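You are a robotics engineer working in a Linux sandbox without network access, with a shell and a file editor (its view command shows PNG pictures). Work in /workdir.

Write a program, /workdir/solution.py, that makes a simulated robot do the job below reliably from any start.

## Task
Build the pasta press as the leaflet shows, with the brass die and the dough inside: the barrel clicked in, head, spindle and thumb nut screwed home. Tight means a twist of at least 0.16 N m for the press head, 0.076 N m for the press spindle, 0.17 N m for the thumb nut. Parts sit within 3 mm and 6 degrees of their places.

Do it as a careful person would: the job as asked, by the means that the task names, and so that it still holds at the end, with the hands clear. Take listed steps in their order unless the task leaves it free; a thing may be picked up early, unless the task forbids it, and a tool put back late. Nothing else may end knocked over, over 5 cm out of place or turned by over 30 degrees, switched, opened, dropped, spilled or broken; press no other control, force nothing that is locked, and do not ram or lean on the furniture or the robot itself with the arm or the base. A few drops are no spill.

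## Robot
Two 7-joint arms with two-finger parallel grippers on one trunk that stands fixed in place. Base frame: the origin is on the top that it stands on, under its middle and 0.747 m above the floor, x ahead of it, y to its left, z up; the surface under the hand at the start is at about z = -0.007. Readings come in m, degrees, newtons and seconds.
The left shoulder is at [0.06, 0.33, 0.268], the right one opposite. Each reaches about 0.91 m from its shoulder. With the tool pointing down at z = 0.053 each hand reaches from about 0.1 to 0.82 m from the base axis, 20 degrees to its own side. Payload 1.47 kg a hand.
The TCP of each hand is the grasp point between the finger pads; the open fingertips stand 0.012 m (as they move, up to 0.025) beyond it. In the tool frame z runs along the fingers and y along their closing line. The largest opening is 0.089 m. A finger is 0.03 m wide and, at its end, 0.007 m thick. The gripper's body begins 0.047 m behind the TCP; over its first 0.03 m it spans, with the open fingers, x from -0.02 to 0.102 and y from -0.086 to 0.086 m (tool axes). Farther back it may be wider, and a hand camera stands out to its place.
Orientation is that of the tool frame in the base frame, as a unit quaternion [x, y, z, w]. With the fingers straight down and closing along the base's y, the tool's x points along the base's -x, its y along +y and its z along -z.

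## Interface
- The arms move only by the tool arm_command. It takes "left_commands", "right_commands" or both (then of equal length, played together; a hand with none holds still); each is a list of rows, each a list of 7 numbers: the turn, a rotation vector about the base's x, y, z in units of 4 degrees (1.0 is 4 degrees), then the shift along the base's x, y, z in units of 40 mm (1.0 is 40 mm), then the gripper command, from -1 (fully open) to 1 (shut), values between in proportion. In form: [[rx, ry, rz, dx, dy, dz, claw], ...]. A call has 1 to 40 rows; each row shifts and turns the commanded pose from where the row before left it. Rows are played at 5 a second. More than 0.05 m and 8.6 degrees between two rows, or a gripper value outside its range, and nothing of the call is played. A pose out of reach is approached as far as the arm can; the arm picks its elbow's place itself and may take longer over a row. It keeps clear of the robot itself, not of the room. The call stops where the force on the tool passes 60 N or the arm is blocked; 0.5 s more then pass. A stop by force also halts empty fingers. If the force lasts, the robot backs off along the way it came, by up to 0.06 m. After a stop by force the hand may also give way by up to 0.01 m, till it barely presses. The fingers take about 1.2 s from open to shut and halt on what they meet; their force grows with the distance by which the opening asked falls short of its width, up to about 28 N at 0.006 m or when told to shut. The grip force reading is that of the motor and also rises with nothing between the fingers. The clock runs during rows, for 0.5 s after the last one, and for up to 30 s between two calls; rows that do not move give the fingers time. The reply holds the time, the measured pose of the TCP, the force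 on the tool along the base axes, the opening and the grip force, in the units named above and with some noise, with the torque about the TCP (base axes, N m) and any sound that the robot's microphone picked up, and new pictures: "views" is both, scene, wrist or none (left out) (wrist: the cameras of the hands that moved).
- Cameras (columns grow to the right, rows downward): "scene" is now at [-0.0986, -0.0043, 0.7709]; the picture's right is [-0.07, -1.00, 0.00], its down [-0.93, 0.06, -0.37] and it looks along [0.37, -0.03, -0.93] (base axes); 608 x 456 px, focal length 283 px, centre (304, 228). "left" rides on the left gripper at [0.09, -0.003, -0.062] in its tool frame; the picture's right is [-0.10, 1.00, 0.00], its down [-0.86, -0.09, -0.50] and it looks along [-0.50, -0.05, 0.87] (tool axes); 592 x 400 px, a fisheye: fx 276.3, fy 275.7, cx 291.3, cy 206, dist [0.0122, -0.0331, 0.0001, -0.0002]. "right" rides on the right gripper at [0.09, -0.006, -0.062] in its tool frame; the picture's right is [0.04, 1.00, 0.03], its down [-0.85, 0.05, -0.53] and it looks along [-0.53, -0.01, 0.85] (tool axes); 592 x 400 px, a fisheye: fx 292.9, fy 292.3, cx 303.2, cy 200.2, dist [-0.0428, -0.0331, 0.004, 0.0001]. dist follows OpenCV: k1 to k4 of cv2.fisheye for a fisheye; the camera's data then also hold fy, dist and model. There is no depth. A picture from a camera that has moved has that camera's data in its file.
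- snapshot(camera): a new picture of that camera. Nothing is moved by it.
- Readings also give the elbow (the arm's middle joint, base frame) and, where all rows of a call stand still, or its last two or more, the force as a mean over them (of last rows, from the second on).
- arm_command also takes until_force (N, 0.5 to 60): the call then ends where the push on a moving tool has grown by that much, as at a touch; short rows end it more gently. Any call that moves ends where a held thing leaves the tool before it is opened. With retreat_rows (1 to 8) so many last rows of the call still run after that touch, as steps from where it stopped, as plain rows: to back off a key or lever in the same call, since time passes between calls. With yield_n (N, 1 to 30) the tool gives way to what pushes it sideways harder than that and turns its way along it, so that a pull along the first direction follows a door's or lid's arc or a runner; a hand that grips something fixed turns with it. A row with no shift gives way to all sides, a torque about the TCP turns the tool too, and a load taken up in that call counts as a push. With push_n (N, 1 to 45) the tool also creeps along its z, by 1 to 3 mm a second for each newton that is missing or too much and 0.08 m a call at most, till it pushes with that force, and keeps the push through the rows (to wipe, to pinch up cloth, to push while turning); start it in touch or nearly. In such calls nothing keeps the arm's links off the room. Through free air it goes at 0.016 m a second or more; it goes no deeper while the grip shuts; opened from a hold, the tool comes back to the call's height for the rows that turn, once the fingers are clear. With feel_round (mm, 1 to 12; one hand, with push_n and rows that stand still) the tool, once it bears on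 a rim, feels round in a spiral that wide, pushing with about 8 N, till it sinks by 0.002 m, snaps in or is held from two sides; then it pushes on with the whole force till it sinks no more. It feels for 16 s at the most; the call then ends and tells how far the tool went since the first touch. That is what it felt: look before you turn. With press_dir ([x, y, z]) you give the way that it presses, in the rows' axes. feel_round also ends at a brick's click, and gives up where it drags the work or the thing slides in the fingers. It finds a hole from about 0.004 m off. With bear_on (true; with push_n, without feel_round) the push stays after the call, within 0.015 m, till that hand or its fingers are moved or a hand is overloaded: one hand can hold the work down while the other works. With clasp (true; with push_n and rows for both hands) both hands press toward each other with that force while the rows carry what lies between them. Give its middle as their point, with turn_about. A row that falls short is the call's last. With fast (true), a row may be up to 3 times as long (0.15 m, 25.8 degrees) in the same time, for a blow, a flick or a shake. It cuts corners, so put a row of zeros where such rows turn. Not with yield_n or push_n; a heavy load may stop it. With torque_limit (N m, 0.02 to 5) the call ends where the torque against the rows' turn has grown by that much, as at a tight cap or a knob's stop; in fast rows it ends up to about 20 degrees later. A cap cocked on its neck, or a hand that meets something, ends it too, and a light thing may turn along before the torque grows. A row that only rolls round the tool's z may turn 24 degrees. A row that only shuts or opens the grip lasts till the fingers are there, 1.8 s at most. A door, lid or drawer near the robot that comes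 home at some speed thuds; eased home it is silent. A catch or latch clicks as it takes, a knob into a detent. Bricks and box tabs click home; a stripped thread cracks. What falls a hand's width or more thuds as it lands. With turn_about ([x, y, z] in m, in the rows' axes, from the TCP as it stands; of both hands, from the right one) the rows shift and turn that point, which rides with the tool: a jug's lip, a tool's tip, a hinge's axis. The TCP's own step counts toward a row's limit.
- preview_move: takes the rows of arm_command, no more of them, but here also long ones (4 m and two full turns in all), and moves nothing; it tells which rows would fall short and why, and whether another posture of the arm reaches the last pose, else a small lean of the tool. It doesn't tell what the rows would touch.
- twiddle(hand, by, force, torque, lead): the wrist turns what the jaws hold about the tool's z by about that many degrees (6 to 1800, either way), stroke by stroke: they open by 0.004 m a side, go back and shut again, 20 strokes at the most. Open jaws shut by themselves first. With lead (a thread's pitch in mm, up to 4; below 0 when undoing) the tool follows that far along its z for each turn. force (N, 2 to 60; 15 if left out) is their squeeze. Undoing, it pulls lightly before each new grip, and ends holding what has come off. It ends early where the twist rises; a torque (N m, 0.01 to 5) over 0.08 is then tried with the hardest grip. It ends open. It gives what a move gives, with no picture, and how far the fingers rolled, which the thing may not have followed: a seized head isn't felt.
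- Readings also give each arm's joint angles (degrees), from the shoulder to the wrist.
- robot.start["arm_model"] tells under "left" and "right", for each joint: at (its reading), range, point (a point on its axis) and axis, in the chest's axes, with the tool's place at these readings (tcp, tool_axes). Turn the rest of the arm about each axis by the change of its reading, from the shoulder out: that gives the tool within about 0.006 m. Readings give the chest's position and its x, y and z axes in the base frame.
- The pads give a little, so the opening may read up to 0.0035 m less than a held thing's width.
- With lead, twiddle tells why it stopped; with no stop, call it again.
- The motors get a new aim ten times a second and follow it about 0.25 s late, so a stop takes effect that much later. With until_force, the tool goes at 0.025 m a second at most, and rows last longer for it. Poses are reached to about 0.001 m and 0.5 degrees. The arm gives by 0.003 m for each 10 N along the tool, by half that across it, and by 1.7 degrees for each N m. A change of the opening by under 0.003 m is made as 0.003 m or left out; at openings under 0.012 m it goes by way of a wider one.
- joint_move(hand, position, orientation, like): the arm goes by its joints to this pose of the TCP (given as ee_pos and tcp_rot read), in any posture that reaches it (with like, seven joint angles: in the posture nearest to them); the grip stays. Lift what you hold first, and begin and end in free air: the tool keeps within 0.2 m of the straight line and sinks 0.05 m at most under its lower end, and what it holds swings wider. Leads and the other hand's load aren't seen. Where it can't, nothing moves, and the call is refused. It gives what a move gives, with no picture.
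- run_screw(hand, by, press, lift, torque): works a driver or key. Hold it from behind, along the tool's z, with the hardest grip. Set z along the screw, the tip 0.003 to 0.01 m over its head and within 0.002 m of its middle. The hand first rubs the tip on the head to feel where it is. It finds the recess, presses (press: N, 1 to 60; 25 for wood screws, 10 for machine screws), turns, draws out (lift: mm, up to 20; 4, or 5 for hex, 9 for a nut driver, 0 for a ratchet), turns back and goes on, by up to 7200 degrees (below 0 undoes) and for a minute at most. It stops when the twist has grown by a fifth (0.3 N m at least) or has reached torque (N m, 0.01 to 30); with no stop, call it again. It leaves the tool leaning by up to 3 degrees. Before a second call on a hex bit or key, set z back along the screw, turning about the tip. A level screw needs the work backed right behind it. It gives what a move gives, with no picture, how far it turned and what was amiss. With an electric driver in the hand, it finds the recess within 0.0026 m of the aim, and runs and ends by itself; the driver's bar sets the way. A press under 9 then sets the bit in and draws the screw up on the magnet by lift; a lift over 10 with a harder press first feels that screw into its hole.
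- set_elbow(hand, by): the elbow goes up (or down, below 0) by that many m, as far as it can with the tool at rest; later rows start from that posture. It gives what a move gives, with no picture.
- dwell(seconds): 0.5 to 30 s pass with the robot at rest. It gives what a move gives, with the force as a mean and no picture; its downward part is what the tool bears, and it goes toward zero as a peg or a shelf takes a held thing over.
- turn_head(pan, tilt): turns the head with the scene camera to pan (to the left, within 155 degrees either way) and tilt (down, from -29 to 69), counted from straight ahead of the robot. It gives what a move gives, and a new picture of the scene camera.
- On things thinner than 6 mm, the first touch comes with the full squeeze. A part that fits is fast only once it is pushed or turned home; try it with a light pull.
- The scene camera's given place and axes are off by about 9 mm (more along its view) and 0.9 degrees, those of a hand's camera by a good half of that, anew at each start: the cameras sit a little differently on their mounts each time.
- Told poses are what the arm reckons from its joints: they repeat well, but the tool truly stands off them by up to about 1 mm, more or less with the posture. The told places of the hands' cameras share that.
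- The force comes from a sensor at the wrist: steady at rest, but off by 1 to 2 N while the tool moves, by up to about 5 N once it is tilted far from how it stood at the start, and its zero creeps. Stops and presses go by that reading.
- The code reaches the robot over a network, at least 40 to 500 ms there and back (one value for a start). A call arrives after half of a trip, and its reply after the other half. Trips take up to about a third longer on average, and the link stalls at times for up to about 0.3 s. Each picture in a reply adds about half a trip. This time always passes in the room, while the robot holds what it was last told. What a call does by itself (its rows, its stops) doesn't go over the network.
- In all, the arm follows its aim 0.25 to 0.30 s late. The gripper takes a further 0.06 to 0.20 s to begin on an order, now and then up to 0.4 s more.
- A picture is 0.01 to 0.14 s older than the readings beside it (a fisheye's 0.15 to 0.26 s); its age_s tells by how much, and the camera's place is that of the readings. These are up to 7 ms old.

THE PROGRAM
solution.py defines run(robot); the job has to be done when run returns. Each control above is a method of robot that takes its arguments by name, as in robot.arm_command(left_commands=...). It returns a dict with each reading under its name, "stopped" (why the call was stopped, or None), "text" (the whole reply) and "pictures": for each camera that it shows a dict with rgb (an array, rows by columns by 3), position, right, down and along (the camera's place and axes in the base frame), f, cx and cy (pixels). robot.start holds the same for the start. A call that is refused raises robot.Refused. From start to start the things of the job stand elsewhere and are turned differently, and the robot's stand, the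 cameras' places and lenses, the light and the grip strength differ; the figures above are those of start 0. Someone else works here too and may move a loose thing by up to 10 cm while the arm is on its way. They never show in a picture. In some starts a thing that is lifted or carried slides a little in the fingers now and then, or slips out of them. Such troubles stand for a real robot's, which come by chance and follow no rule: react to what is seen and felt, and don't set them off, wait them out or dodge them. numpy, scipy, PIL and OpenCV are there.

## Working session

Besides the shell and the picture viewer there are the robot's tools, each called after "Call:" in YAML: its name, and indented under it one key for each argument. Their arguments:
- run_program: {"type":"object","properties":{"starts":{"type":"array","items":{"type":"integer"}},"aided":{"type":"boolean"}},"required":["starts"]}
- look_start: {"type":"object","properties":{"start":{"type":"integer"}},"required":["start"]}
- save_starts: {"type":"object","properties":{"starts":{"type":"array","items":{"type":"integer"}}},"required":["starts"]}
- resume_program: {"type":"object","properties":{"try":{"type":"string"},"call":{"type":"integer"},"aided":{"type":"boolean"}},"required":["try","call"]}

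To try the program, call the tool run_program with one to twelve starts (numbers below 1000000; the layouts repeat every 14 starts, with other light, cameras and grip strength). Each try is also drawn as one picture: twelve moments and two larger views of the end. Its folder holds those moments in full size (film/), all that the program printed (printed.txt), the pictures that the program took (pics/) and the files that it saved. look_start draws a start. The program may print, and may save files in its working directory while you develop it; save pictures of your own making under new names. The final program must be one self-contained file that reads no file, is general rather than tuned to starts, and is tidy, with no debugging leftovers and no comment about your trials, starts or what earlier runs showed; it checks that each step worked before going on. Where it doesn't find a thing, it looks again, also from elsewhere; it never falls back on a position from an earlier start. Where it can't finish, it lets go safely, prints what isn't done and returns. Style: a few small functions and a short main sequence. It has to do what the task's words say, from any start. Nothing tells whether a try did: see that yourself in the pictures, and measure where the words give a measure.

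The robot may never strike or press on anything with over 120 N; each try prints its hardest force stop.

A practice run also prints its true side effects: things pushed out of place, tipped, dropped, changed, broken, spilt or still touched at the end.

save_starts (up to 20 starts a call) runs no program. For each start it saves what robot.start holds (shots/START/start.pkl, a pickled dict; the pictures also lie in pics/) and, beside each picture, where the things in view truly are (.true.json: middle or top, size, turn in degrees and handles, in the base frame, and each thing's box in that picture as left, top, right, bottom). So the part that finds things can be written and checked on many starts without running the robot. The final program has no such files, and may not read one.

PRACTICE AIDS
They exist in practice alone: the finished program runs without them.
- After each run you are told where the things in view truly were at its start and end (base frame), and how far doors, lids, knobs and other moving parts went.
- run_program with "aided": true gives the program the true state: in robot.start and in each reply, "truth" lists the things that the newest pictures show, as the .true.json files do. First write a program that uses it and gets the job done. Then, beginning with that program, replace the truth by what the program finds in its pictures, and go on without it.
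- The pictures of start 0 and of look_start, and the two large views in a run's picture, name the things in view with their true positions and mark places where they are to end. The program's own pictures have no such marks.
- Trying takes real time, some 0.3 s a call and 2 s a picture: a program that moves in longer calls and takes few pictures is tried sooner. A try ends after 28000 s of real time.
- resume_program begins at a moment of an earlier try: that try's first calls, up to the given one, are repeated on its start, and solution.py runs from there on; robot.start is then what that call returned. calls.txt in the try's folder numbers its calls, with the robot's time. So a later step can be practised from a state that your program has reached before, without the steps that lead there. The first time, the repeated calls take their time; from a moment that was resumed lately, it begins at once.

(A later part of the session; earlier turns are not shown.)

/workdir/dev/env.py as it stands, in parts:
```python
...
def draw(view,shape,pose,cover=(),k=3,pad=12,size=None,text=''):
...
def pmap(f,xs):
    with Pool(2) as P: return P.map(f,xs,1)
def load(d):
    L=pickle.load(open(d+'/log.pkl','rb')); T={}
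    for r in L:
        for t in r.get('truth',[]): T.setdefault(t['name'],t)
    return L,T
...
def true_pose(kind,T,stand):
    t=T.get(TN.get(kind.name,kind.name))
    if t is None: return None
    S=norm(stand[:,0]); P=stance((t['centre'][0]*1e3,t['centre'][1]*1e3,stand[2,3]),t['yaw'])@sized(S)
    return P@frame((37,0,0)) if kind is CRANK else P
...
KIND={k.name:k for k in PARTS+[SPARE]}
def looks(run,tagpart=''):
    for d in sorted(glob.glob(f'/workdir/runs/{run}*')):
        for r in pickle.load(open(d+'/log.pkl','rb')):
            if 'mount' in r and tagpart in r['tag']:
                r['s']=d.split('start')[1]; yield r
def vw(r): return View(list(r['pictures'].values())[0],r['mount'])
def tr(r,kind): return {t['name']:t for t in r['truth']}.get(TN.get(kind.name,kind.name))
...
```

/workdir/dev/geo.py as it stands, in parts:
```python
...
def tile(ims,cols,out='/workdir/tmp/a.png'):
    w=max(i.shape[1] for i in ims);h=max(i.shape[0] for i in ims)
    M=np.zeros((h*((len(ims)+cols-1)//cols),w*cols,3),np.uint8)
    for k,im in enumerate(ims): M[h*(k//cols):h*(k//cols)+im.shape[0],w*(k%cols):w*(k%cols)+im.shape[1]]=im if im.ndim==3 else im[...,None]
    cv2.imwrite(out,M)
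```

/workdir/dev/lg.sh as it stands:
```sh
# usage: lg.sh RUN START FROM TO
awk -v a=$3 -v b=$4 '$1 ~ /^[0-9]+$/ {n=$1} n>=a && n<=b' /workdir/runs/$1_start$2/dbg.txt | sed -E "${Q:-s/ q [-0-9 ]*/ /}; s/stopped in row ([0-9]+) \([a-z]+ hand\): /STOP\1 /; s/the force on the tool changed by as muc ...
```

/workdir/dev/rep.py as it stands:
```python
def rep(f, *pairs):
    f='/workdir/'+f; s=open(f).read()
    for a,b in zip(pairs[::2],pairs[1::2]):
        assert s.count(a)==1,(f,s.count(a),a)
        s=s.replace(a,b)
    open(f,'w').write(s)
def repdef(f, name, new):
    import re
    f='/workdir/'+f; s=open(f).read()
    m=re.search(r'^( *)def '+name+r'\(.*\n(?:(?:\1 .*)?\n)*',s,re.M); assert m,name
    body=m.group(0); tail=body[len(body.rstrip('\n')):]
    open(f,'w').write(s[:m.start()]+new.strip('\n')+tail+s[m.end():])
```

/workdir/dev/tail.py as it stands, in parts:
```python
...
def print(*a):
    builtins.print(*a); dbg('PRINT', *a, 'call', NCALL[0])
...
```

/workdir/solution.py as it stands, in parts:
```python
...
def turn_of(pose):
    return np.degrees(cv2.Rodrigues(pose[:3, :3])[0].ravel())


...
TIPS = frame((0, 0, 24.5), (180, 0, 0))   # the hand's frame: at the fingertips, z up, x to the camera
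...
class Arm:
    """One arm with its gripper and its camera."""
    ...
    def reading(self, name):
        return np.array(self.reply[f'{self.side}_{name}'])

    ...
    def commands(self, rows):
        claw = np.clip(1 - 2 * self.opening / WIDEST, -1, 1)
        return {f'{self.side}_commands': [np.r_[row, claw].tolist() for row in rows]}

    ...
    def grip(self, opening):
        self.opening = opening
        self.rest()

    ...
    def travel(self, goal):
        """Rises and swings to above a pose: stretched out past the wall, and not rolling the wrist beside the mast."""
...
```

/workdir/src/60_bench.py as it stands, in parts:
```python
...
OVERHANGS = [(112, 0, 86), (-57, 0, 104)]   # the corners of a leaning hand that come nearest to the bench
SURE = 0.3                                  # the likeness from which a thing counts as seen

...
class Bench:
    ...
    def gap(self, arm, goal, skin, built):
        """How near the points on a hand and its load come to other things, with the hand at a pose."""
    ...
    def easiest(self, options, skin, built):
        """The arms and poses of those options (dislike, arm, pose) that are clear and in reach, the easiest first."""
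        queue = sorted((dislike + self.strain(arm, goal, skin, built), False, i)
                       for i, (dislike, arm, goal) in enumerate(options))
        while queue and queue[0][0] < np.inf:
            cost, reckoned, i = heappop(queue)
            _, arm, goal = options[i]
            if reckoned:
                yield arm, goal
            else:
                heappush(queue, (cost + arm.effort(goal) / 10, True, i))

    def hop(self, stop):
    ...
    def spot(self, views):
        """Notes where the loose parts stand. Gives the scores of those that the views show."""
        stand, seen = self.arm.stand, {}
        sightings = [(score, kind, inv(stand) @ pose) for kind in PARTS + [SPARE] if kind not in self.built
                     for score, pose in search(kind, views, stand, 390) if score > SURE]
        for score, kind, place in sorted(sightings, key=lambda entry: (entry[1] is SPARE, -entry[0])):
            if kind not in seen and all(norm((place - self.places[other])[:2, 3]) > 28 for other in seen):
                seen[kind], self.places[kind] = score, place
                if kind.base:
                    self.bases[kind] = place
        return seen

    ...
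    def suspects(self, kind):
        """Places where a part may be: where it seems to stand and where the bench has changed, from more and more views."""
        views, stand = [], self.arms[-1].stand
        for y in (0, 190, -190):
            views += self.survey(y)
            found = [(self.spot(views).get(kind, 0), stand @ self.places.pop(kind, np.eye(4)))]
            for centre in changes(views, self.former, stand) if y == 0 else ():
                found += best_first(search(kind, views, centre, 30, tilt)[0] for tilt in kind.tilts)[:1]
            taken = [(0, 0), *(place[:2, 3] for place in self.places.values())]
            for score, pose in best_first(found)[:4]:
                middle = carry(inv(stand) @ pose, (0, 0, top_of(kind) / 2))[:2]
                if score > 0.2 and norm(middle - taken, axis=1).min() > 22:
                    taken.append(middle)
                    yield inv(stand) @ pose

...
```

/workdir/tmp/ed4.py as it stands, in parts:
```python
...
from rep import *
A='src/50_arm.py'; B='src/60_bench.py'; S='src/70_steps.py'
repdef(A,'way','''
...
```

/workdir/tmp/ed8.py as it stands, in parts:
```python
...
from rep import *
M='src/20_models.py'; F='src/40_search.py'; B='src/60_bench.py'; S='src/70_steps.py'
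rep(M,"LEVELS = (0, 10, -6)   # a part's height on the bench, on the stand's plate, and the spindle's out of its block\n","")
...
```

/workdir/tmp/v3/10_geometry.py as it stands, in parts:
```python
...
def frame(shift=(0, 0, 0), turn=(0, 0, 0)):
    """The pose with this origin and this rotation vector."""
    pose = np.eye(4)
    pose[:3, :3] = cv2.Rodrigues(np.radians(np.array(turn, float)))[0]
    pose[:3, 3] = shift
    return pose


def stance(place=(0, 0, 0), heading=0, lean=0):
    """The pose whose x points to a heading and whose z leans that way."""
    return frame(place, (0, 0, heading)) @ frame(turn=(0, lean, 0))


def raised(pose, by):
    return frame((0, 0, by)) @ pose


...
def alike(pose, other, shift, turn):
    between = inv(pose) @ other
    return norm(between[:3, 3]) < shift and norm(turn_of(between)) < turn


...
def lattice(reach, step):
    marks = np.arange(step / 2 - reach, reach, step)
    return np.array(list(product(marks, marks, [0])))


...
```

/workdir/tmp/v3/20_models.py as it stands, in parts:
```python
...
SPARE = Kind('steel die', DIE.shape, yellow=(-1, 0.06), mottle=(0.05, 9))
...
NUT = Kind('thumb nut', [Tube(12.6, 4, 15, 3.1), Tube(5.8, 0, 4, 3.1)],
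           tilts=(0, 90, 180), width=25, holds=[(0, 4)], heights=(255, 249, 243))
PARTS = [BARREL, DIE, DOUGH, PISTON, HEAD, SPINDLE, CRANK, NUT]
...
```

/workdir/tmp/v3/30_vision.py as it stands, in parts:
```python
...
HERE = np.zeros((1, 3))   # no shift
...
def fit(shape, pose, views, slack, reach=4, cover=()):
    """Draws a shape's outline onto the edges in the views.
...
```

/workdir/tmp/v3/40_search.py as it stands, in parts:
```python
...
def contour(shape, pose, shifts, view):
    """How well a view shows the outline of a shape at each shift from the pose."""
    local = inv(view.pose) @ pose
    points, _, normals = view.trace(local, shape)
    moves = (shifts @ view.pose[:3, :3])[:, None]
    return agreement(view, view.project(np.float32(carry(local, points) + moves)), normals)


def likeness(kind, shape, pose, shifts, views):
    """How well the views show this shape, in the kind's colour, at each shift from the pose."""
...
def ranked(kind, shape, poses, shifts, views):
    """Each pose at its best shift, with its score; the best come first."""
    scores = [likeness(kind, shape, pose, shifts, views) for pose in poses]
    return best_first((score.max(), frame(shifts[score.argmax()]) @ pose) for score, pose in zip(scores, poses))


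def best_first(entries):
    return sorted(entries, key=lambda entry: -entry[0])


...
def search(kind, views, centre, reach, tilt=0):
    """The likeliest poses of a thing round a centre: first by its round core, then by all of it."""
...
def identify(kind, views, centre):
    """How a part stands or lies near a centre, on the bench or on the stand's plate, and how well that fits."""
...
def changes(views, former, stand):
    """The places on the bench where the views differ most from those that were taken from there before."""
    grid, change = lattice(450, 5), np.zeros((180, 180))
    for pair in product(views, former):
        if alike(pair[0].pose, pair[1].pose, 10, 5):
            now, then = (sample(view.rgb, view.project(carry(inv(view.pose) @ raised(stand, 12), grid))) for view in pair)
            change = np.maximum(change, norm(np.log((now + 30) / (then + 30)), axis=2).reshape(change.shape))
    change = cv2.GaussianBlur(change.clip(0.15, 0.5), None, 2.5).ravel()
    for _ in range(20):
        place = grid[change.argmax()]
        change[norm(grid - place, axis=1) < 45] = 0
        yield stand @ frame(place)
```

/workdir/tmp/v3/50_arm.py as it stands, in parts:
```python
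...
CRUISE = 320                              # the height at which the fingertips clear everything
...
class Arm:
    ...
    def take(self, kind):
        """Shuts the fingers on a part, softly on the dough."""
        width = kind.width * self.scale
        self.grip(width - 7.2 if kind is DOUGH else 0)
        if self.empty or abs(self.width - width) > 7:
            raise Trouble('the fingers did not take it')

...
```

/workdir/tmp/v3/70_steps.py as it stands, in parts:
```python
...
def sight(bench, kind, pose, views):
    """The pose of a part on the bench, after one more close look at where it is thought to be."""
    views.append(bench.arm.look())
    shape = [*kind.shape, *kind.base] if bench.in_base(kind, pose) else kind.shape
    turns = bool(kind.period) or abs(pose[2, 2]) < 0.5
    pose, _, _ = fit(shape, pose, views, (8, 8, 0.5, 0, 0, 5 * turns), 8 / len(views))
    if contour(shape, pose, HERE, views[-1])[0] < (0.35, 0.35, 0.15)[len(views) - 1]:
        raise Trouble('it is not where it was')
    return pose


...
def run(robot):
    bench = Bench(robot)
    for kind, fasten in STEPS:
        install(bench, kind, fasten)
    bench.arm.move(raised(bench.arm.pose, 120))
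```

View /workdir/tmp/a.png

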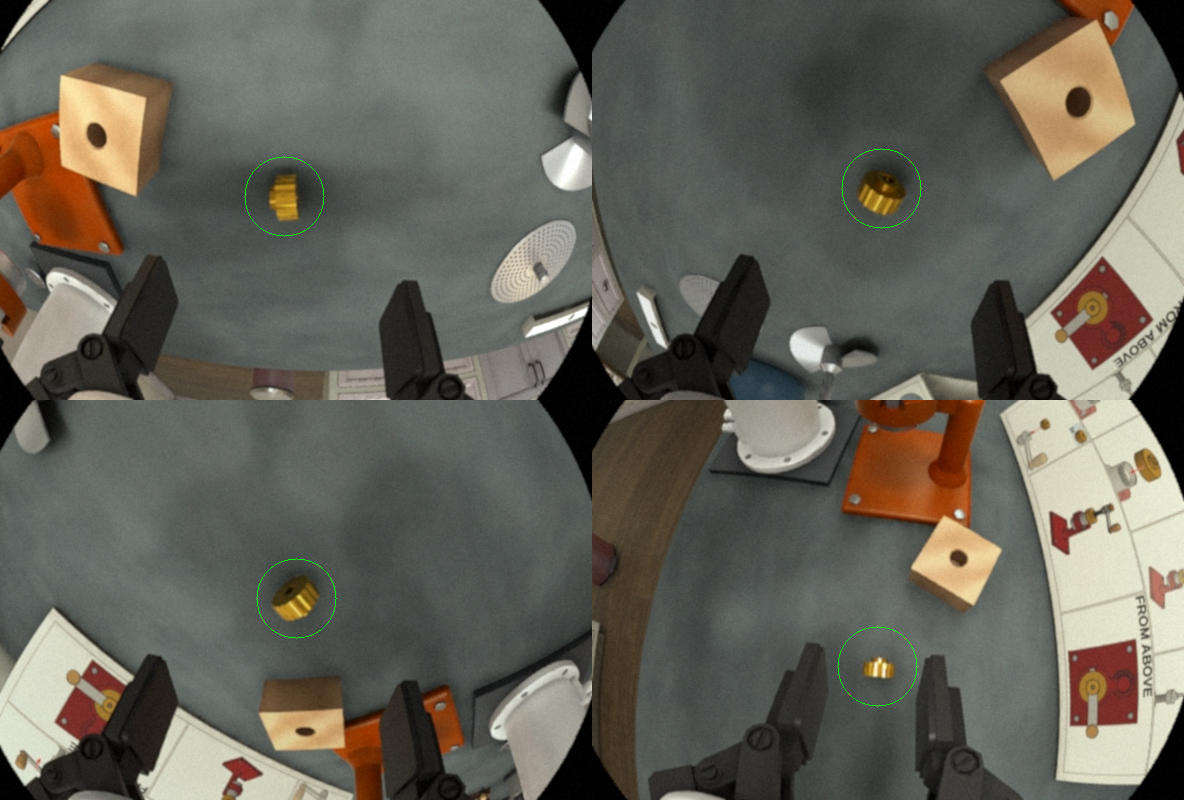

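```bash
cd /workdir && cat > tmp/t63.py <<'EOF'
exec(open('/workdir/dev/env.py').read())
R={r['n']:r for r in looks('033_start111')}
V=[vw(R[n]) for n in (574,581,587)]; st=R[574]['stand']
c=st.copy(); c[:2,3]=(244,-565)
s,p=identify(NUT,V,c); print(s,p)
ims=[draw(v,NUT.shape,p,size=280,text='%.2f'%contour(NUT.shape,p,HERE,v)[0]) for v in V]
v=vw(R[593]); ims.append(draw(v,NUT.shape,p,size=280,text='%.2f'%contour(NUT.shape,p,HERE,v)[0]))
for reach in (8,4):
    q,_,ql=fit(NUT.shape,p,[v],(8,8,.5,0,0,5),reach); ims.append(draw(v,NUT.shape,q,size=280,text='%.2f q%.2f'%(contour(NUT.shape,q,HERE,v)[0],ql))); print(q[:3,3])
for n in (469,472): 
    v=vw(R[n]); q=R[n]['seen']; ims.append(draw(v,NUT.shape,q,size=280,text='%.2f'%contour(NUT.shape,q,HERE,v)[0]))
tile(ims,4)
EOF
OMP_NUM_THREADS=1 python tmp/t63.py
```

```text
0.5639242345196286 [[  -0.002     0.9999    0.1647  241.9836]
 [   0.015     0.1647   -0.9997 -554.0595]
 [  -1.0132    0.0005   -0.0151    4.2592]
 [   0.        0.        0.        1.    ]]
[ 241.9779 -554.3424    4.2664]
[ 242.0649 -554.3326    4.2641]
```

View /workdir/tmp/a.png

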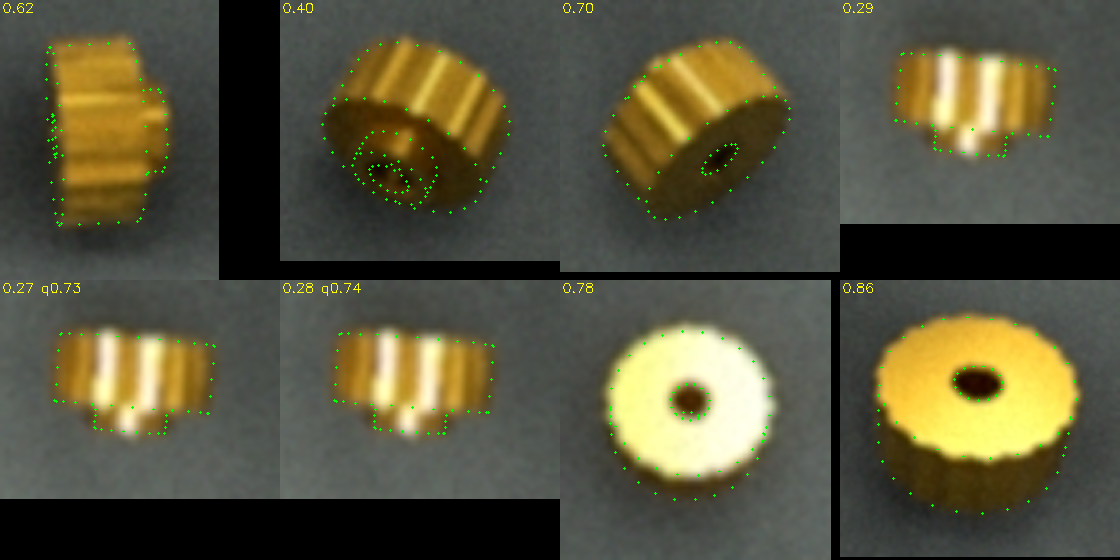

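```bash
cd /workdir && cat > tmp/t64.py <<'EOF'
exec(open('/workdir/dev/env.py').read())
def one(d):
    rng=np.random.default_rng(0); out=[]; V=[]; last=-9
    for r in pickle.load(open(d+'/log.pkl','rb')):
        if 'guess' not in r: continue
        if r['hand'][2,3]>125: V=[]
        V.append(vw(r)); k=KIND[r['cur']]; p=r['guess']; up=abs(p[2,2])>.5
        shape=[*k.shape,*k.base] if up else k.shape
        for off in (0,1):
            a=rng.uniform(0,6.28); g=frame(off*rng.uniform(25,70)*np.array([np.cos(a),np.sin(a),0]))@p
            q,_,ql=fit(shape,g,V,(8,8,.5,0,0,5*(bool(k.period) or not up)),8/len(V))
            out.append((len(V),off,k.name+('' if up else '/L'),contour(shape,q,HERE,V[-1])[0],ql,fit(shape,q,V[-1:],(.01,),1)[2]))
    return out
if __name__=='__main__':
    O=sum(pmap(one,sorted(glob.glob('runs/033_*'))),[]); pickle.dump(O,open('tmp/t64.pkl','wb'))
    for n in (1,2,3):
        for off in (0,1):
            A=np.array([o[3:] for o in O if o[:2]==(n,off)]); pc=(0,3,10,50) if not off else (50,90,97,100)
            print(n,off,len(A),*[np.round(np.percentile(A[:,i],pc),2) for i in range(3)])
    print([(o[0],o[2],*np.round(o[3:],2).tolist()) for o in O if '/L' in o[2] and not o[1]])
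EOF
OMP_NUM_THREADS=1 python tmp/t64.py
```

```text
1 0 104 [0.42 0.59 0.64 0.78] [0.51 0.53 0.6  0.78] [0.5  0.53 0.6  0.78]
1 1 104 [0.07 0.19 0.23 0.86] [0.17 0.25 0.3  0.76] [0.17 0.25 0.3  0.76]
2 0 100 [0.52 0.56 0.6  0.75] [0.46 0.49 0.57 0.71] [0.26 0.42 0.51 0.68]
2 1 100 [0.05 0.14 0.17 0.23] [0.16 0.22 0.24 0.28] [0.17 0.24 0.27 0.28]
3 0 100 [0.23 0.43 0.52 0.74] [0.43 0.47 0.53 0.72] [0.29 0.38 0.46 0.68]
3 1 100 [0.03 0.13 0.17 0.6 ] [0.16 0.2  0.23 0.53] [0.18 0.25 0.29 0.59]
[(1, 'thumb nut/L', 0.64, 0.76, 0.76), (2, 'thumb nut/L', 0.65, 0.71, 0.66), (3, 'thumb nut/L', 0.56, 0.65, 0.5)]
```

```bash
cd /workdir && python - <<'EOF'
exec(open('dev/rep.py').read())
rep('src/70_steps.py','(0.35, 0.35, 0.15)','(0.17, 0.3, 0.15)')
EOF
W=230 sh dev/lg.sh 033 150 436 660 | grep -v "tour/\|travel/swing\|rise/move\|lower/move\|grip/rest\|probe/\|let_go" | head -60
```

```text
436 enter/move l t1048 (528.1 356.8 292.3 h14.0 t-0.3) F 0.19 -0.61 -1.03 w27.2 27.9 
   held thumb nut (527.3 356.8 285.9 h74.1 t-0.3) TRUE 525 356 z286..303 yaw -46 tilt 0
438 enter/move l t1051 (528.8 356.8 283.9 h14.1 t0.3) F -0.06 -0.79 -0.78 w27.2 27.8 
439 enter/feel l t1054 (529.4 356.0 267.1 h14.0 t0.3) F -0.4 -0.8 0.1 w27.2 27.9 STOP10 force
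446 lower/feel l t1065 (527.5 356.5 263.9 h3.1 t-0.5) F 0.12 -0.74 -0.06 w41.6 0.0 
449 install/screw l t1133 (526.4 355.1 261.0 h-147.2 t-0.7) F -0.08 -0.4 0.06 w41.9 0.2 fingers rolled: 1050.0 strokes: 7
450 install/screw l t1195 (527.3 355.3 257.7 h-147.7 t0.3) F -0.03 -0.53 -0.06 w41.9 0.2 fingers rolled: 900.0 strokes: 6
451 install/screw l t1219 (526.8 355.3 256.7 h-76.5 t0.4) F -0.1 -0.82 -0.03 w41.9 0.0 fingers rolled: 91.0 strokes: 3 stopped: the twist at the wrist rose to the torque asked for
PROBE thumb nut 2.7
468 lower/feel l t1247 (528.6 356.4 259.4 h3.1 t-0.4) F 0.08 -0.47 0.04 w40.3 0.2 
471 install/screw l t1289 (527.0 355.6 267.5 h43.2 t-1.0) F -0.23 -0.69 0.04 w41.9 0.0 fingers rolled: -400.0 strokes: 4
472 install/screw l t1327 (527.0 355.4 261.6 h22.6 t-1.1) F -0.04 -0.76 0.14 w41.6 0.0 fingers rolled: 417.0 strokes: 5 stopped: the twist at the wrist rose to the torque asked for
PROBE thumb nut 2.8
487 lower/feel l t1351 (527.8 356.7 261.3 h3.1 t-0.2) F 0.35 -0.74 0.16 w40.9 0.0 
490 install/screw l t1393 (527.1 355.7 263.3 h43.6 t-0.6) F 0.19 -0.97 0.3 w41.9 0.1 fingers rolled: -400.0 strokes: 4
491 install/screw l t1431 (526.9 355.2 261.3 h22.8 t-1.0) F 0.25 -0.55 0.31 w42.8 0.2 fingers rolled: 417.0 strokes: 5 stopped: the twist at the wrist rose to the torque asked for
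PROBE thumb nut 2.7
PRINT thumb nut: it did not screw home call 500
SPOT thumb nut 273 51 0.31; steel die 509 189 0.75;
540 lower/feel l t1523 (433.9 373.0 68.9 h39.9 t-0.2) F 0.48 -0.7 0.35 w88.7 0.0 stops so far: 1, the hardest at 68 N
546 lower/feel l t1537 (432.7 372.8 68.6 h159.7 t-0.3) F 0.31 -0.88 0.23 w88.4 0.0 stops so far: 1, the hardest at 68 N
IDENT thumb nut 0.51 (430.0 388.5 7.1 h129.0 t93.6) TRUE 526 356 z255..272 yaw 84 tilt 0
   TROUBLE in fetch no hand gets there call 548 TRUE 526 356 z255..272 yaw 84 tilt 0
PRINT thumb nut: no hand gets there call 548
SPOT thumb nut 238 81 0.34; steel die 511 189 0.74;
584 lower/feel l t1615 (513.3 450.7 68.6 h80.0 t19.8) F -1.09 -0.03 0.32 w88.7 0.1 stops so far: 1, the hardest at 68 N
IDENT thumb nut 0.36 (512.7 455.3 9.7 h-45.9 t180.0) TRUE 526 356 z255..272 yaw 84 tilt 0
   TROUBLE in fetch no hand gets there call 586 TRUE 526 356 z255..272 yaw 84 tilt 0
PRINT thumb nut: no hand gets there call 586
SPOT thumb nut 505 191 0.32; steel die 820 698 0.40;
619 lower/feel l t1689 (517.7 183.4 68.3 h0.0 t0.3) F 0.1 -0.57 0.02 w88.7 0.1 stops so far: 1, the hardest at 68 N
627 lower/feel l t1706 (518.2 184.1 68.8 h119.7 t-0.1) F 0.14 -0.72 0.32 w88.7 0.0 stops so far: 1, the hardest at 68 N
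633 lower/feel l t1723 (518.9 183.0 68.5 h-120.0 t-0.2) F 0.13 -0.79 0.01 w88.7 0.2 stops so far: 1, the hardest at 68 N
IDENT thumb nut 0.45 (516.2 187.7 7.1 h154.0 t86.6) TRUE 526 356 z255..272 yaw 84 tilt 0
640 fetch/move l t1739 (504.6 193.0 129.7 h-25.9 t-40.2) F 0.9 -1.03 0.81 w40.9 0.0 stops so far: 1, the hardest at 68 N
   sight thumb nut (509.0 190.2 7.1 h153.6 t86.6) TRUE 526 356 z255..272 yaw 84 tilt 0 like 0.64
643 lower/feel l t1747 (498.3 195.9 40.8 h-26.6 t-39.8) F 0.73 -1.29 1.19 w40.9 0.1 stops so far: 1, the hardest at 68 N
   sight thumb nut (508.9 190.1 7.1 h153.8 t86.6) TRUE 526 356 z255..272 yaw 84 tilt 0 like 0.65
646 lower/feel l t1752 (497.1 195.2 6.1 h-25.6 t-39.8) F 0.99 -1.26 1.04 w40.9 0.1 stops so far: 1, the hardest at 68 N
   sight thumb nut (508.7 189.9 7.1 h153.8 t86.6) TRUE 526 356 z255..272 yaw 84 tilt 0 like 0.56
   TROUBLE in fetch the fingers did not take it call 648 TRUE 526 356 z255..272 yaw 84 tilt 0
PRINT thumb nut: the fingers did not take it call 648
```

```bash
cd /workdir; grep -n "stops so far" runs/033_start150/dbg.txt | head -1 | cut -c1-400; n=$(grep "stops so far" runs/033_start150/dbg.txt | head -1 | cut -d' ' -f1); X=zzz Q=s/zzz// W=200 sh dev/lg.sh 033 150 $((n-4)) $((n+2))
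cat > tmp/t65.py <<'EOF'
exec(open('/workdir/dev/env.py').read())
def one(d):
    L=pickle.load(open(d+'/log.pkl','rb')); T={}
    for r in L:
        for t in r.get('truth',[]): T.setdefault(t['name'],t)
    M=[r for r in L if 'mount' in r and r['cur'] is None][-6:]; V=[vw(r) for r in M]; st=M[-1]['stand']; K=PARTS+[SPARE]
    S=np.zeros((9,9))
    for j,b in enumerate(K):
        p=true_pose(b,T,st)
        for i,a in enumerate(K):
            S[i,j]=ranked(a,[*a.shape,*a.base],[p@stance(heading=t) for t in range(0,a.period or 1,10)],lattice(7,2),V)[0][0]
    return S
if __name__=='__main__':
    A=np.array(pmap(one,sorted(glob.glob('runs/033_*'))))
    print([k.name for k in PARTS]); print('max off-diag / min diag'); M=A.max(0); M[range(9),range(9)]=A.min(0)[range(9),range(9)]; print(M.round(2))
    print(A[:,[3,3,8,8],[3,8,3,8]].round(2).T)
EOF
OMP_NUM_THREADS=1 python tmp/t65.py
```

```text
550:533 inspect/lower/move l t1509 (526.2 452.1 167.5 h77.9 t20.3) F -12.92 -7.06 58.77 w88.4 0.1 q 4 11 -30 111 26 69 41  stops so far: 1, the hardest at 68 N stopped in row 9 (left hand): the force on the tool passed its limit at 68 N (the readings are from after the stop); the commanded pose is now the mea
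529 look/rest l t1487 (528.3 356.0 320.3 h153.1 t0.1) F 0.24 -0.97 0.19 w88.4 0.1 q -3 -1 0 100 0 81 149 L68
SPOT thumb nut 273 51 0.31; steel die 509 189 0.75;
530 grip/rest l t1503 (528.3 356.0 320.3 h153.1 t0.1) F 0.21 -0.91 0.25 w88.4 0.0 q -3 -1 0 100 0 81 149 
531 travel/swing l t1506 (513.7 450.5 320.4 h79.8 t19.9) F -0.9 -0.4 0.5 w88.7 0.0 q 1 8 -28 88 20 96 52 
533 lower/move l t1509 (526.2 452.1 167.5 h77.9 t20.3) F -12.92 -7.06 58.77 w88.4 0.1 q 4 11 -30 111 26 69 41  stops so far: 1, the hardest at 68 N STOP9 the force on the tool passed its limit at 68 N
534 grip/rest l t1510 (525.5 452.5 167.6 h78.0 t20.1) F -3.53 0.42 1.05 w88.7 0.1 q 4 11 -30 111 25 69 41  stops so far: 1, the hardest at 68 N
535 rise/move l t1513 (526.3 452.2 320.4 h78.2 t20.0) F -0.91 -0.37 0.75 w88.4 0.1 q 3 7 -30 90 21 91 50  stops so far: 1, the hardest at 68 N
['barrel', 'brass die', 'dough', 'piston', 'head', 'spindle', 'crank', 'thumb nut']
max off-diag / min diag
[[0.57 0.14 0.12 0.15 0.23 0.19 0.06 0.09 0.12]
 [0.03 0.54 0.62 0.07 0.51 0.19 0.23 0.57 0.03]
 [0.   0.5  0.64 0.2  0.   0.02 0.   0.04 0.11]
 [0.01 0.34 0.32 0.62 0.   0.   0.   0.01 0.42]
 [0.23 0.31 0.36 0.35 0.65 0.25 0.26 0.46 0.32]
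 [0.17 0.05 0.06 0.05 0.11 0.51 0.05 0.07 0.09]
 [0.18 0.24 0.21 0.24 0.18 0.18 0.51 0.27 0.2 ]
 [0.22 0.36 0.36 0.38 0.39 0.22 0.26 0.71 0.35]
 [0.39 0.33 0.56 0.76 0.24 0.2  0.14 0.27 0.51]]
[[0.86 0.7  0.62 0.87 0.83 0.63 0.74 0.85 0.87 0.93 0.86 0.62]
 [0.12 0.42 0.16 0.26 0.15 0.32 0.33 0.35 0.19 0.36 0.24 0.17]
 [0.68 0.7  0.5  0.52 0.61 0.51 0.55 0.66 0.75 0.76 0.56 0.58]
 [0.76 0.71 0.53 0.74 0.76 0.51 0.71 0.72 0.83 0.74 0.79 0.82]]
```

```bash
cd /workdir && python - <<'EOF'
exec(open('dev/rep.py').read())
rep('src/60_bench.py','''            else:
                heappush(queue''','''            elif all(self.gap(arm, raised(goal, lift), skin, built) > 2 for lift in range(20, CRUISE, 20)):
                heappush(queue''')
EOF
cat tmp/t50.py | head -30
cat > tmp/t66.py <<'EOF'
exec(open('/workdir/dev/env.py').read())
def cases(d):
    L=[r for r in pickle.load(open(d+'/log.pkl','rb')) if 'mount' in r]
    F=[r for r in L if r['cur'] is None][-6:]; st=F[-1]['stand']; run=[]
    for r in L:
        if r['cur'] and 'tour' in r['tag'] and alike(r['hand'],F[len(run)]['hand'],10,5):
            run.append(r)
            if len(run)==6: yield F,run,st; run=[]
        else: run=[]
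def one(d):
    out=[]; seen=set()
    for F,R,st in cases(d):
        k=KIND[R[0]['cur']]; t=[x for x in (tr(r,k) for r in R) if x]; key=(k.name,str(t and t[0]['centre']))
        if key in seen: continue
        seen.add(key); V=[vw(r) for r in R]; FV=[vw(r) for r in F]
        found=[]
        for c in changes(V,FV,st): found+=best_first(search(k,V,c,30,tilt)[0] for tilt in k.tilts)[:1]
        out.append('%s %s %s: '%(d[-3:],k.name,t and (np.round(np.array(t[0]['centre'])*1e3),t[0]['tilt']))+' | '.join('%d %d %.2f %.2f'%(*p[:2,3],s,likeness(k,k.shape,p,HERE,FV)[0]) for s,p in best_first(found)[:6]))
    return out
if __name__=='__main__':
    for t in sum(pmap(one,sorted(glob.glob('runs/033_*'))),[]): print(t)
EOF
OMP_NUM_THREADS=1 python tmp/t66.py
```

```text
exec(open('/workdir/dev/env.py').read())
C=pickle.load(open('/workdir/tmp/drops.pkl','rb'))
ORD=['thumb nut']+[k.name for k in PARTS[:-1]]
def one(c):
    k=KIND[c['kind']]; V=[View(*v) for v in c['seek']]; st=c['stand']; t0=time.time()
    ctr=1e3*np.array(c['t']['centre']); T=c['t']['tilt']; txt='%s %s T%d: '%(k.name,c['s'],T)
    prev=sorted([p for p in C if p['s']==c['s'] and ORD.index(p['kind'])<ORD.index(c['kind']) and p['seek'][0][0]['f']==c['seek'][0][0]['f']],key=lambda p:ORD.index(p['kind']))
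    if prev:
        out=[]
        for ce in changes(V,[View(*v) for v in prev[0]['seek']],st):
            sc,P=best_first(search(k,V,ce,30,t)[0] for t in k.tilts)[0]
            out.append((sc,norm((ce[:3,3]-ctr)[:2]),norm((carry(P,(0,0,top_of(k)/2))-ctr)[:2])))
        o=np.array(out); i=o[:,1].argmin()
        txt+='peak %d off %d sc %.2f err %d vs %.2f %ds'%(i,o[i,1],o[i,0],o[i,2],o[o[:,2]>40,0].max(),time.time()-t0)
    if c['close']:
        t0=time.time(); p=carry(inv(st),ctr); sc,P=identify(k,[View(*v) for v in c['close']],st@frame((p[0]+8,p[1]-5,0)))
        txt+=' | id %.2f tilt %d yaw %d/%d err %s %ds'%(sc,np.degrees(np.arccos((P[2,2]/norm(P[:3,2])).clip(-1,1))),bearing(P[:,0]),c['t']['yaw'],(carry(P,(0,0,55 if k is SPINDLE else top_of(k)/2))-ctr).round(1),time.time()-t0)
    return txt
if __name__=='__main__':
    for t in sorted(pmap(one,C)): print(t)
102 brass die (array([166., 138.,  -2.]), 0): 166 137 0.59 -0.00 | 256 -37 0.32 0.34 | 258 -33 0.32 0.32 | 256 -36 0.32 0.33 | 248 -43 0.14 0.15 | 181 10 0.13 0.13
111 piston (array([  88., -159.,    1.]), 0): 141 -373 0.26 0.24 | 162 -369 0.25 0.25 | 161 -371 0.25 0.23 | 121 -314 0.25 0.24 | 159 -324 0.22 0.23 | 193 -422 0.21 0.18
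111 thumb nut (array([ 163., -609.,   -1.]), 0): 179 -412 0.41 0.42 | 167 -306 0.40 0.41 | 281 -399 0.40 0.48 | 281 -399 0.39 0.47 | 98 -357 0.38 0.40 | 161 -395 0.32 0.24
111 thumb nut (array([ 243., -562.,    4.]), 90): 167 -306 0.44 0.44 | 178 -411 0.41 0.42 | 282 -401 0.39 0.50 | 101 -352 0.38 0.38 | 163 -396 0.33 0.26 | 243 -289 0.27 0.24
115 barrel (array([227., 142.,  42.]), 0): 225 142 0.54 0.03 | 226 143 0.54 0.02 | 227 143 0.54 0.02 | 227 148 0.40 -0.00 | 174 296 0.26 0.25 | 491 -416 0.19 0.16
115 dough (array([348., 178.,  17.]), 0): 177 -61 0.33 0.31 | 176 -62 0.32 0.29 | 250 4 0.32 0.30 | 247 -46 0.30 0.32 | 230 -46 0.26 0.20 | 163 12 0.22 0.22
127 brass die (array([496., 126.,  -1.]), 0): 496 126 0.82 -0.00 | 536 -145 0.03 0.01 | 535 -145 0.03 0.01 | 566 326 0.01 0.00 | 522 405 0.01 -0.00 | 551 383 0.01 -0.00
145 barrel (array([367., 514.,  35.]), 0): 367 512 0.53 -0.07 | 368 514 0.52 -0.06 | 367 518 0.30 -0.05 | 249 548 0.22 0.21 | 332 481 0.19 0.15 | 590 919 0.19 0.16
150 thumb nut (array([526., 356., 264.]), 0): 513 449 0.41 0.43 | 525 180 0.41 0.42 | 433 372 0.39 0.53 | 511 294 0.38 0.38 | 590 370 0.30 0.38 | 591 370 0.30 0.36
150 thumb nut (array([526., 356., 263.]), 0): 526 181 0.42 0.42 | 513 451 0.38 0.45 | 433 372 0.38 0.53 | 510 294 0.36 0.37 | 591 371 0.32 0.39 | 474 318 0.29 0.27
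```

```bash
cd /workdir && python - <<'EOF'
exec(open('dev/rep.py').read())
rep('src/50_arm.py','width - 7.2 if','width - 4.8 if')
rep('src/40_search.py','for _ in range(20):','for _ in range(50):')
rep('src/60_bench.py','SURE = 0.3  ','SURE = 0.37 ',
 'stand, seen = self.arm.stand, {}','stand, seen = self.arm.stand, dict.fromkeys(self.places.keys() & {SPARE}, 1)',
 '''                found += best_first(search(kind, views, centre, 30, tilt)[0] for tilt in kind.tilts)[:1]
''','''                score, pose = best_first(search(kind, views, centre, 30, tilt)[0] for tilt in kind.tilts)[0]
                found.append((score - likeness(kind, kind.shape, pose, HERE, self.former)[0], pose))
''')
EOF
sed -i "s/for c in changes(V,FV,st): found+=.*/for c in changes(V,FV,st): found+=[(s-likeness(k,k.shape,p,HERE,FV)[0],p) for s,p in best_first(search(k,V,c,30,tilt)[0] for tilt in k.tilts)[:1]]/; s/runs\/033_\*/runs\/033_start1[15][10]/" tmp/t66.py; time OMP_NUM_THREADS=1 python tmp/t66.py
Q=s/zzz// W=260 sh dev/lg.sh 033 100 484 503 | sed 's/F [-0-9. ]*w/w/' | head -40
```

```text
111 piston (array([  88., -159.,    1.]), 0): 88 -160 0.17 0.47 | 260 -346 0.07 0.00 | 223 -159 0.07 -0.04 | 143 -52 0.06 0.05 | 181 -815 0.04 0.26 | 220 -235 0.03 0.00
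111 thumb nut (array([ 163., -609.,   -1.]), 0): 164 -608 0.50 0.25 | 251 -174 0.27 -0.17 | 252 -164 0.27 -0.18 | 36 -513 0.18 0.00 | 240 -283 0.17 0.10 | 258 -225 0.12 -0.01
111 thumb nut (array([ 243., -562.,    4.]), 90): 245 -566 0.48 -0.00 | 253 -168 0.27 -0.17 | 46 -498 0.16 0.00 | 252 -370 0.12 0.07 | 258 -225 0.12 -0.01 | 214 -561 0.12 0.01
150 thumb nut (array([526., 356., 264.]), 0): 442 179 0.27 -0.23 | 803 388 0.20 -0.15 | 344 247 0.16 -0.08 | 671 607 0.11 0.01 | 672 574 0.09 0.01 | 658 316 0.09 -0.03
150 thumb nut (array([526., 356., 263.]), 0): 597 316 0.28 -0.19 | 454 163 0.26 -0.22 | 551 379 0.21 0.05 | 799 383 0.17 -0.11 | 546 375 0.17 0.05 | 344 249 0.16 -0.07
484 travel/swing l t1142 (130.8 -273.8 320.4 h76.2 t16.2) w40.3 0.1 q 82 12 -1 87 7 65 155 
485 approach/can_move PREVIEW left hand would fall short: row 2, 3, 4, 5, 6, 7, 8, 9, 10, 11, 12, 13, 14, 15, 16, 17, 18, 19, 20, 21, 22, 23, 24, 25, 26, 27 (row 2: the arm would meet the other arm; short by 0.012 m and 0.0 degrees; no clear posture reaches th
486 travel/swing l t1146 (129.5 -270.0 319.9 h-3.9 t8.0) w40.3 0.3 q 79 32 0 53 7 96 76 
487 approach/can_move PREVIEW left hand would fall short: row 2, 3, 4, 5, 6, 7, 8, 9, 10, 11, 12, 13, 14, 15, 16, 17, 18, 19, 20, 21, 22, 23, 24, 25, 26, 27 (row 2: the arm would meet the other arm; short by 0.004 m and 0.0 degrees; no clear posture reaches th
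488 travel/swing l t1151 (123.8 -272.5 320.3 h-163.4 t-39.9) w40.3 0.1 q 68 25 -1 72 40 87 -100 
489 approach/can_move PREVIEW left hand would fall short: row 4, 5, 6, 7, 8, 9, 10, 11, 12, 13, 14, 15, 16, 17, 18, 19, 20, 21, 22, 23, 24, 25, 26, 27 (row 4: the arm would meet the other arm; short by 0.012 m and 0.0 degrees; no clear posture reaches the last
490 travel/swing l t1154 (339.8 330.4 319.9 h0.3 t0.1) w40.3 0.1 q 0 -38 0 131 0 87 0 
491 travel/swing r t1156 (124.2 -271.0 320.1 h6.4 t31.8) w40.8 0.0 q 32 -49 -8 137 6 121 24 
492 approach/can_move PREVIEW right hand would fall short: row 5, 6, 7, 8, 9, 10, 11, 12, 13, 14, 15, 16, 17, 18, 19, 20, 21, 22, 23, 24, 25, 26, 27 (row 5: the arm would meet the robot's body; short by 0.01 m and 0.0 degrees; no clear posture reaches the last
493 travel/swing r t1158 (339.9 -330.4 320.4 h0.1 t0.4) w40.8 0.0 q 0 -38 0 131 0 87 0 
494 travel/swing REFUSED it found no way there; nothing moved
495 travel/swing l t1162 (129.1 -277.6 320.1 h-103.8 t-40.0) w40.3 0.1 q 77 -1 2 115 29 31 -44 
496 approach/can_move PREVIEW left hand would fall short: row 2, 3, 4, 5, 6, 7, 8, 9, 10, 11, 12, 13, 14, 15, 16, 17, 18, 19, 20, 21, 22, 23, 24, 25, 26, 27 (row 2: the arm would meet the other arm; short by 0.012 m and 0.0 degrees; no clear posture reaches th
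497 travel/swing l t1171 (125.9 -276.3 320.5 h-134.1 t-56.2) w40.3 0.1 q 68 6 0 108 64 57 -99 like 77 6 -10 107 65 58 -99 
498 approach/can_move PREVIEW left hand would fall short: row 3, 4, 5, 6, 7, 8, 9, 10, 11, 12, 13, 14, 15, 16, 17, 18, 19, 20, 21, 22, 23, 24, 25, 26, 27 (row 3: the arm would meet the other arm; short by 0.012 m and 0.0 degrees; another posture of the arm rea
499 travel/swing l t1173 (124.6 -274.2 320.3 h-153.4 t-55.9) w40.3 0.0 q 68 19 -6 89 59 81 -106 
500 approach/can_move PREVIEW left hand would fall short: row 4, 5, 6, 7, 8, 9, 10, 11, 12, 13, 14, 15, 16, 17, 18, 19, 20, 21, 22, 23, 24, 25, 26, 27 (row 4: the arm would meet the other arm; short by 0.012 m and 0.0 degrees; another posture of the arm reache
501 travel/swing REFUSED it found no way there; nothing moved
502 travel/swing l t1177 (132.1 -277.4 319.9 h-83.5 t-48.2) w40.3 0.1 q 84 -4 -1 127 0 9 -1 
503 approach/can_move PREVIEW left hand would fall short: row 1, 2, 3, 4, 5, 6, 7, 8, 9, 10, 11, 12, 13, 14, 15, 16, 17, 18, 19, 20, 21, 22, 23, 24, 25, 26, 27 (row 1: the arm would meet the other arm; short by 0.012 m and 0.0 degrees; no clear posture reaches
   TROUBLE in fetch no hand gets there call 503 TRUE 130 -268 z-8..8 yaw -107 tilt 0
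PRINT thumb nut: no hand gets there call 503
real	1m8.580s
user	2m0.169s
sys	0m0.323s
```

```bash
cd /workdir && python - <<'EOF'
exec(open('dev/rep.py').read())
rep('src/60_bench.py','score - likeness(kind, kind.shape, pose, HERE, self.former)[0]','score - max(0, *likeness(kind, kind.shape, pose, HERE, self.former))')
EOF
Q=s/zzz// W=400 sh dev/lg.sh 033 100 455 483 | sed 's/F [-0-9. ]*w/w/; s/would fall short: row [0-9, ]*, \([0-9]*\) (/of \1 (/; s/approach\/can_move PREVIEW//' | cut -c1-330 | head -40; python - <<'EOF'
import pickle
L=pickle.load(open('/workdir/runs/033_start100/log.pkl','rb')); m=L[0]['arm_model']['right']
for k in m: print(k,m[k])
EOF
```

```text
455 travel/swing r t1088 (198.9 -25.9 319.6 h5.5 t0.2) w88.8 0.1 q 62 -27 2 124 1 83 58 
457 tour/move r t1090 (198.8 -25.9 320.3 h5.6 t0.2) w88.8 0.1 q 62 -27 2 124 1 83 58 
459 travel/swing r t1094 (199.0 -25.9 320.1 h65.3 t0.1) w88.8 0.2 q 63 -27 1 124 0 83 0 
461 tour/move r t1096 (199.0 -25.9 320.1 h65.3 t0.1) w88.8 0.1 q 63 -27 1 124 0 83 0 
463 travel/swing r t1100 (199.0 -26.1 320.0 h125.4 t0.0) w88.8 0.0 q 64 -27 0 124 0 83 -60 
465 tour/move r t1101 (199.0 -26.1 320.1 h125.3 t0.0) w88.8 0.1 q 64 -27 0 124 0 83 -60 
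BEHOLD crank 0.56
DONE crank (188.2 51.3 227.7 h97.5 t8.0) TRUE 192 16 z226..287 yaw 97 tilt 8
STEP thumb nut call 466
467 grip/rest r t1107 (199.0 -26.1 320.0 h125.3 t0.0) w40.8 0.0 q 64 -27 0 124 0 83 -60 
468 grip/rest l t1109 (339.8 329.9 320.0 h0.1 t0.1) w40.3 0.1 q 0 -38 0 131 0 87 0 
469 travel/swing r t1113 (127.0 -276.1 319.7 h56.1 t31.6) w40.8 0.0 q 41 -47 5 136 -2 122 -13 
470  right hand of 27 (row 20: the arm would meet the robot's body; short by 0.003 m and 0.0 degrees; another posture of the arm reaches the last pose)
471 travel/swing r t1116 (339.7 -330.4 320.2 h-0.2 t-0.1) w40.8 0.0 q 0 -38 0 131 0 87 0 
472 travel/swing l t1119 (128.2 -272.8 319.6 h36.1 t16.2) w40.3 0.1 q 76 20 0 74 14 78 111 
473  left hand of 27 (row 2: the arm would meet the other arm; short by 0.006 m and 0.0 degrees; no clear posture reaches the last pose from here; it does with the tool turned by [-12.0, -9.0, 4.0] degrees about the base axes)
474 travel/swing l t1121 (129.4 -273.5 320.0 h56.1 t15.8) w40.3 0.0 q 79 15 -1 82 12 71 132 
475  left hand of 27 (row 2: the arm would meet the other arm; short by 0.012 m and 0.0 degrees; no clear posture reaches the last pose from here; it does with the tool turned by [8.0, 12.0, -4.0] degrees about the base axes)
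476 travel/swing l t1123 (127.6 -271.1 320.0 h16.2 t16.0) w40.3 0.1 q 78 26 -2 64 17 88 91 
477  left hand of 27 (row 3: the arm would meet the other arm; short by 0.004 m and 0.0 degrees; no clear posture reaches the last pose from here)
478 travel/swing l t1127 (127.6 -276.0 320.4 h56.4 t31.9) w40.3 0.1 q 79 6 -4 99 29 55 118 
479  left hand of 27 (row 2: the arm would meet the other arm; short by 0.009 m and 0.0 degrees; another posture of the arm reaches the last pose)
480 travel/swing l t1133 (125.5 -274.6 320.2 h-143.6 t-40.2) w40.3 0.0 q 69 13 0 92 42 68 -87 
481  left hand of 27 (row 3: the arm would meet the other arm; short by 0.012 m and 0.0 degrees; another posture of the arm reaches the last pose)
482 travel/swing l t1136 (127.1 -276.7 319.4 h-124.0 t-40.1) w40.3 0.0 q 73 4 0 106 40 49 -71 
483  left hand of 27 (row 2: the arm would meet the other arm; short by 0.007 m and 0.0 degrees; another posture of the arm reaches the last pose)
at [40.14, -17.51, 5.93, 106.87, 1.76, 90.54, -134.26]
range [[-175.0, 175.0], [-116.0, 118.0], [-175.0, 175.0], [-3.0, 181.0], [-175.0, 175.0], [-95.0, 178.0], [-175.0, 175.0]]
point [[0.06, -0.33, 0.0], [0.06, -0.33, 0.0], [-0.0074, -0.3868, 0.2795], [0.0272, -0.3506, 0.2952], [0.2637, -0.1038, 0.3759], [0.2637, -0.1038, 0.3759], [0.3167, -0.0494, 0.2789]]
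axis [[0.0, 0.0, 1.0], [-0.6446, 0.7645, 0.0], [-0.23, -0.1939, 0.9537], [-0.7165, 0.6969, -0.0311], [0.697, 0.717, 0.0096], [-0.717, 0.697, -0.0004], [0.0004, -0.0001, -1.0]]
slides [False, False, False, False, False, False, False]
tcp [0.3167, -0.0494, 0.1291]
tool_axes [[-1.0, -0.0012, -0.0004], [-0.0012, 1.0, -0.0001], [0.0004, -0.0001, -1.0]]
```

```bash
cd /workdir && cat > dev/p1.py <<'EOF'

import re
def run(robot):
    arm = Arm(robot, 'right', stance((199, -26, -8)))
    out = []
    def pv(*goals):
        rows, start = [], arm.pose
        for g in goals:
            a, b = start @ inv(TIPS), g @ inv(TIPS)
            turn, shift = turn_of(b @ inv(a)), b[:3, 3] - a[:3, 3]
            n = int(max(norm(shift) / 12, norm(turn) / 8)) + 1
            rows += [np.r_[turn / 4, shift / 40] / n] * n; start = g
        t = robot.preview_move(**arm.commands(rows[:40]))['text']
        if t.startswith('every row'): return 'OK'
        r = re.search(r'row ([0-9, ]+) \(', t).group(1).split(', ')
        return '%s-%s/%d%s%s' % (r[0], r[-1], len(rows), 'B' if "robot's body" in t else 'R' if 'reach;' in t else '?' + t[t.index('('):][:90], '+' if 'another posture' in t else '')
    arm.grip(40.8)
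    for rel, lean in [(15, 16), (15, 24), (15, 32), (15, 40), (-15, 24), (45, 24), (45, 32), (-45, 32), (150, -24), (150, -32), (150, -44), (-150, -32), (-150, -44), (170, -32), (170, -44)]:
        at = lambda r, z: stance((60 + r * np.cos(np.radians(41.5)), -330 + r * np.sin(np.radians(41.5)), z), 41.5 + rel, lean)
        try: arm.travel(at(110, 0))
        except Trouble as e: out.append(f'{rel} {lean} travel {e}'); continue
        z = -8 + 2 + 15 * abs(np.sin(np.radians(lean)))
        out.append(f'{rel} {lean} q{arm.reading("joint angles").round()} ' + ' | '.join(f'r{r} {pv(at(r, 320), at(r, z))} {pv(at(r + 40, 320), at(r + 40, z), at(r, z))}' for r in (80, 87, 94, 101, 110)))
    open('out.txt', 'w').write('\n'.join(out))
EOF
cat src/[0-9]*.py dev/p1.py > solution.py
```

```text
(no output)
```

Call:
run_program:
  starts: [100]
  aided: true

```text
start 100: the program ran to its end; ended at 65 s after 145 calls; force stops 0; side effects: none; picture: runs/034_start100/film.png
truly, at the start (base frame, m): brass die middle [0.084, 0.201, 0.0], turned -66.0 degrees; pasta dough middle [0.272, 0.149, 0.01], turned -81.0 degrees; press piston middle [0.2, 0.201, 0.002], turned -96.0 degrees; press crank middle [0.057, -0.145, 0.016], turned -97.0 degrees; press barrel middle [0.24, 0.072, 0.037], turned -75.0 degrees; press head middle [0.14, -0.166, 0.007], turned -97.0 degrees; press spindle middle [0.271, -0.179, 0.05], turned -83.0 degrees; thumb nut middle [0.13, -0.268, 0.0], turned -107.0 degrees; dowel middle [0.299, 0.414, 0.013], turned -4.0 degrees; dowel middle [0.255, 0.417, 0.013], turned -4.0 degrees; pasta press leaflet middle [0.486, -0.022, 0.12], turned -101.0 degrees; dowel middle [0.21, 0.42, 0.013], turned -4.0 degrees; dowel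 rest middle [0.233, 0.418, 0.002], turned -94.0 degrees; dowel middle [0.165, 0.422, 0.013], turned -4.0 degrees; spindle block middle [0.271, -0.179, 0.009], turned -83.0 degrees; drying rack leaflet middle [0.536, 0.694, 0.12], turned -94.0 degrees
truly, at the end (base frame, m): brass die middle [0.084, 0.201, 0.0], turned -66.0 degrees; pasta dough middle [0.272, 0.149, 0.01], turned -81.0 degrees; press piston middle [0.2, 0.201, 0.002], turned -96.0 degrees; press crank middle [0.057, -0.145, 0.016], turned -97.0 degrees; press barrel middle [0.24, 0.072, 0.037], turned -75.0 degrees; press head middle [0.14, -0.166, 0.007], turned -97.0 degrees; press spindle middle [0.271, -0.179, 0.05], turned -83.0 degrees; thumb nut middle [0.13, -0.268, 0.0], turned -107.0 degrees; dowel middle [0.299, 0.414, 0.013], turned -4.0 degrees; spindle block middle [0.271, -0.179, 0.009], turned -83.0 degrees; dowel middle [0.255, 0.417, 0.013], turned -4.0 degrees; dowel middle [0.21, 0.42, 0.013], turned -4.0 degrees; dowel rest middle [0.233, 0.418, 0.002], turned -94.0 degrees; dowel middle [0.165, 0.422, 0.013], turned -4.0 degrees; mill paddle middle [0.241, -0.464, 0.04], turned -64.0 degrees; sieve disk middle [0.101, -0.47, 0.004], turned -94.0 degrees
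```

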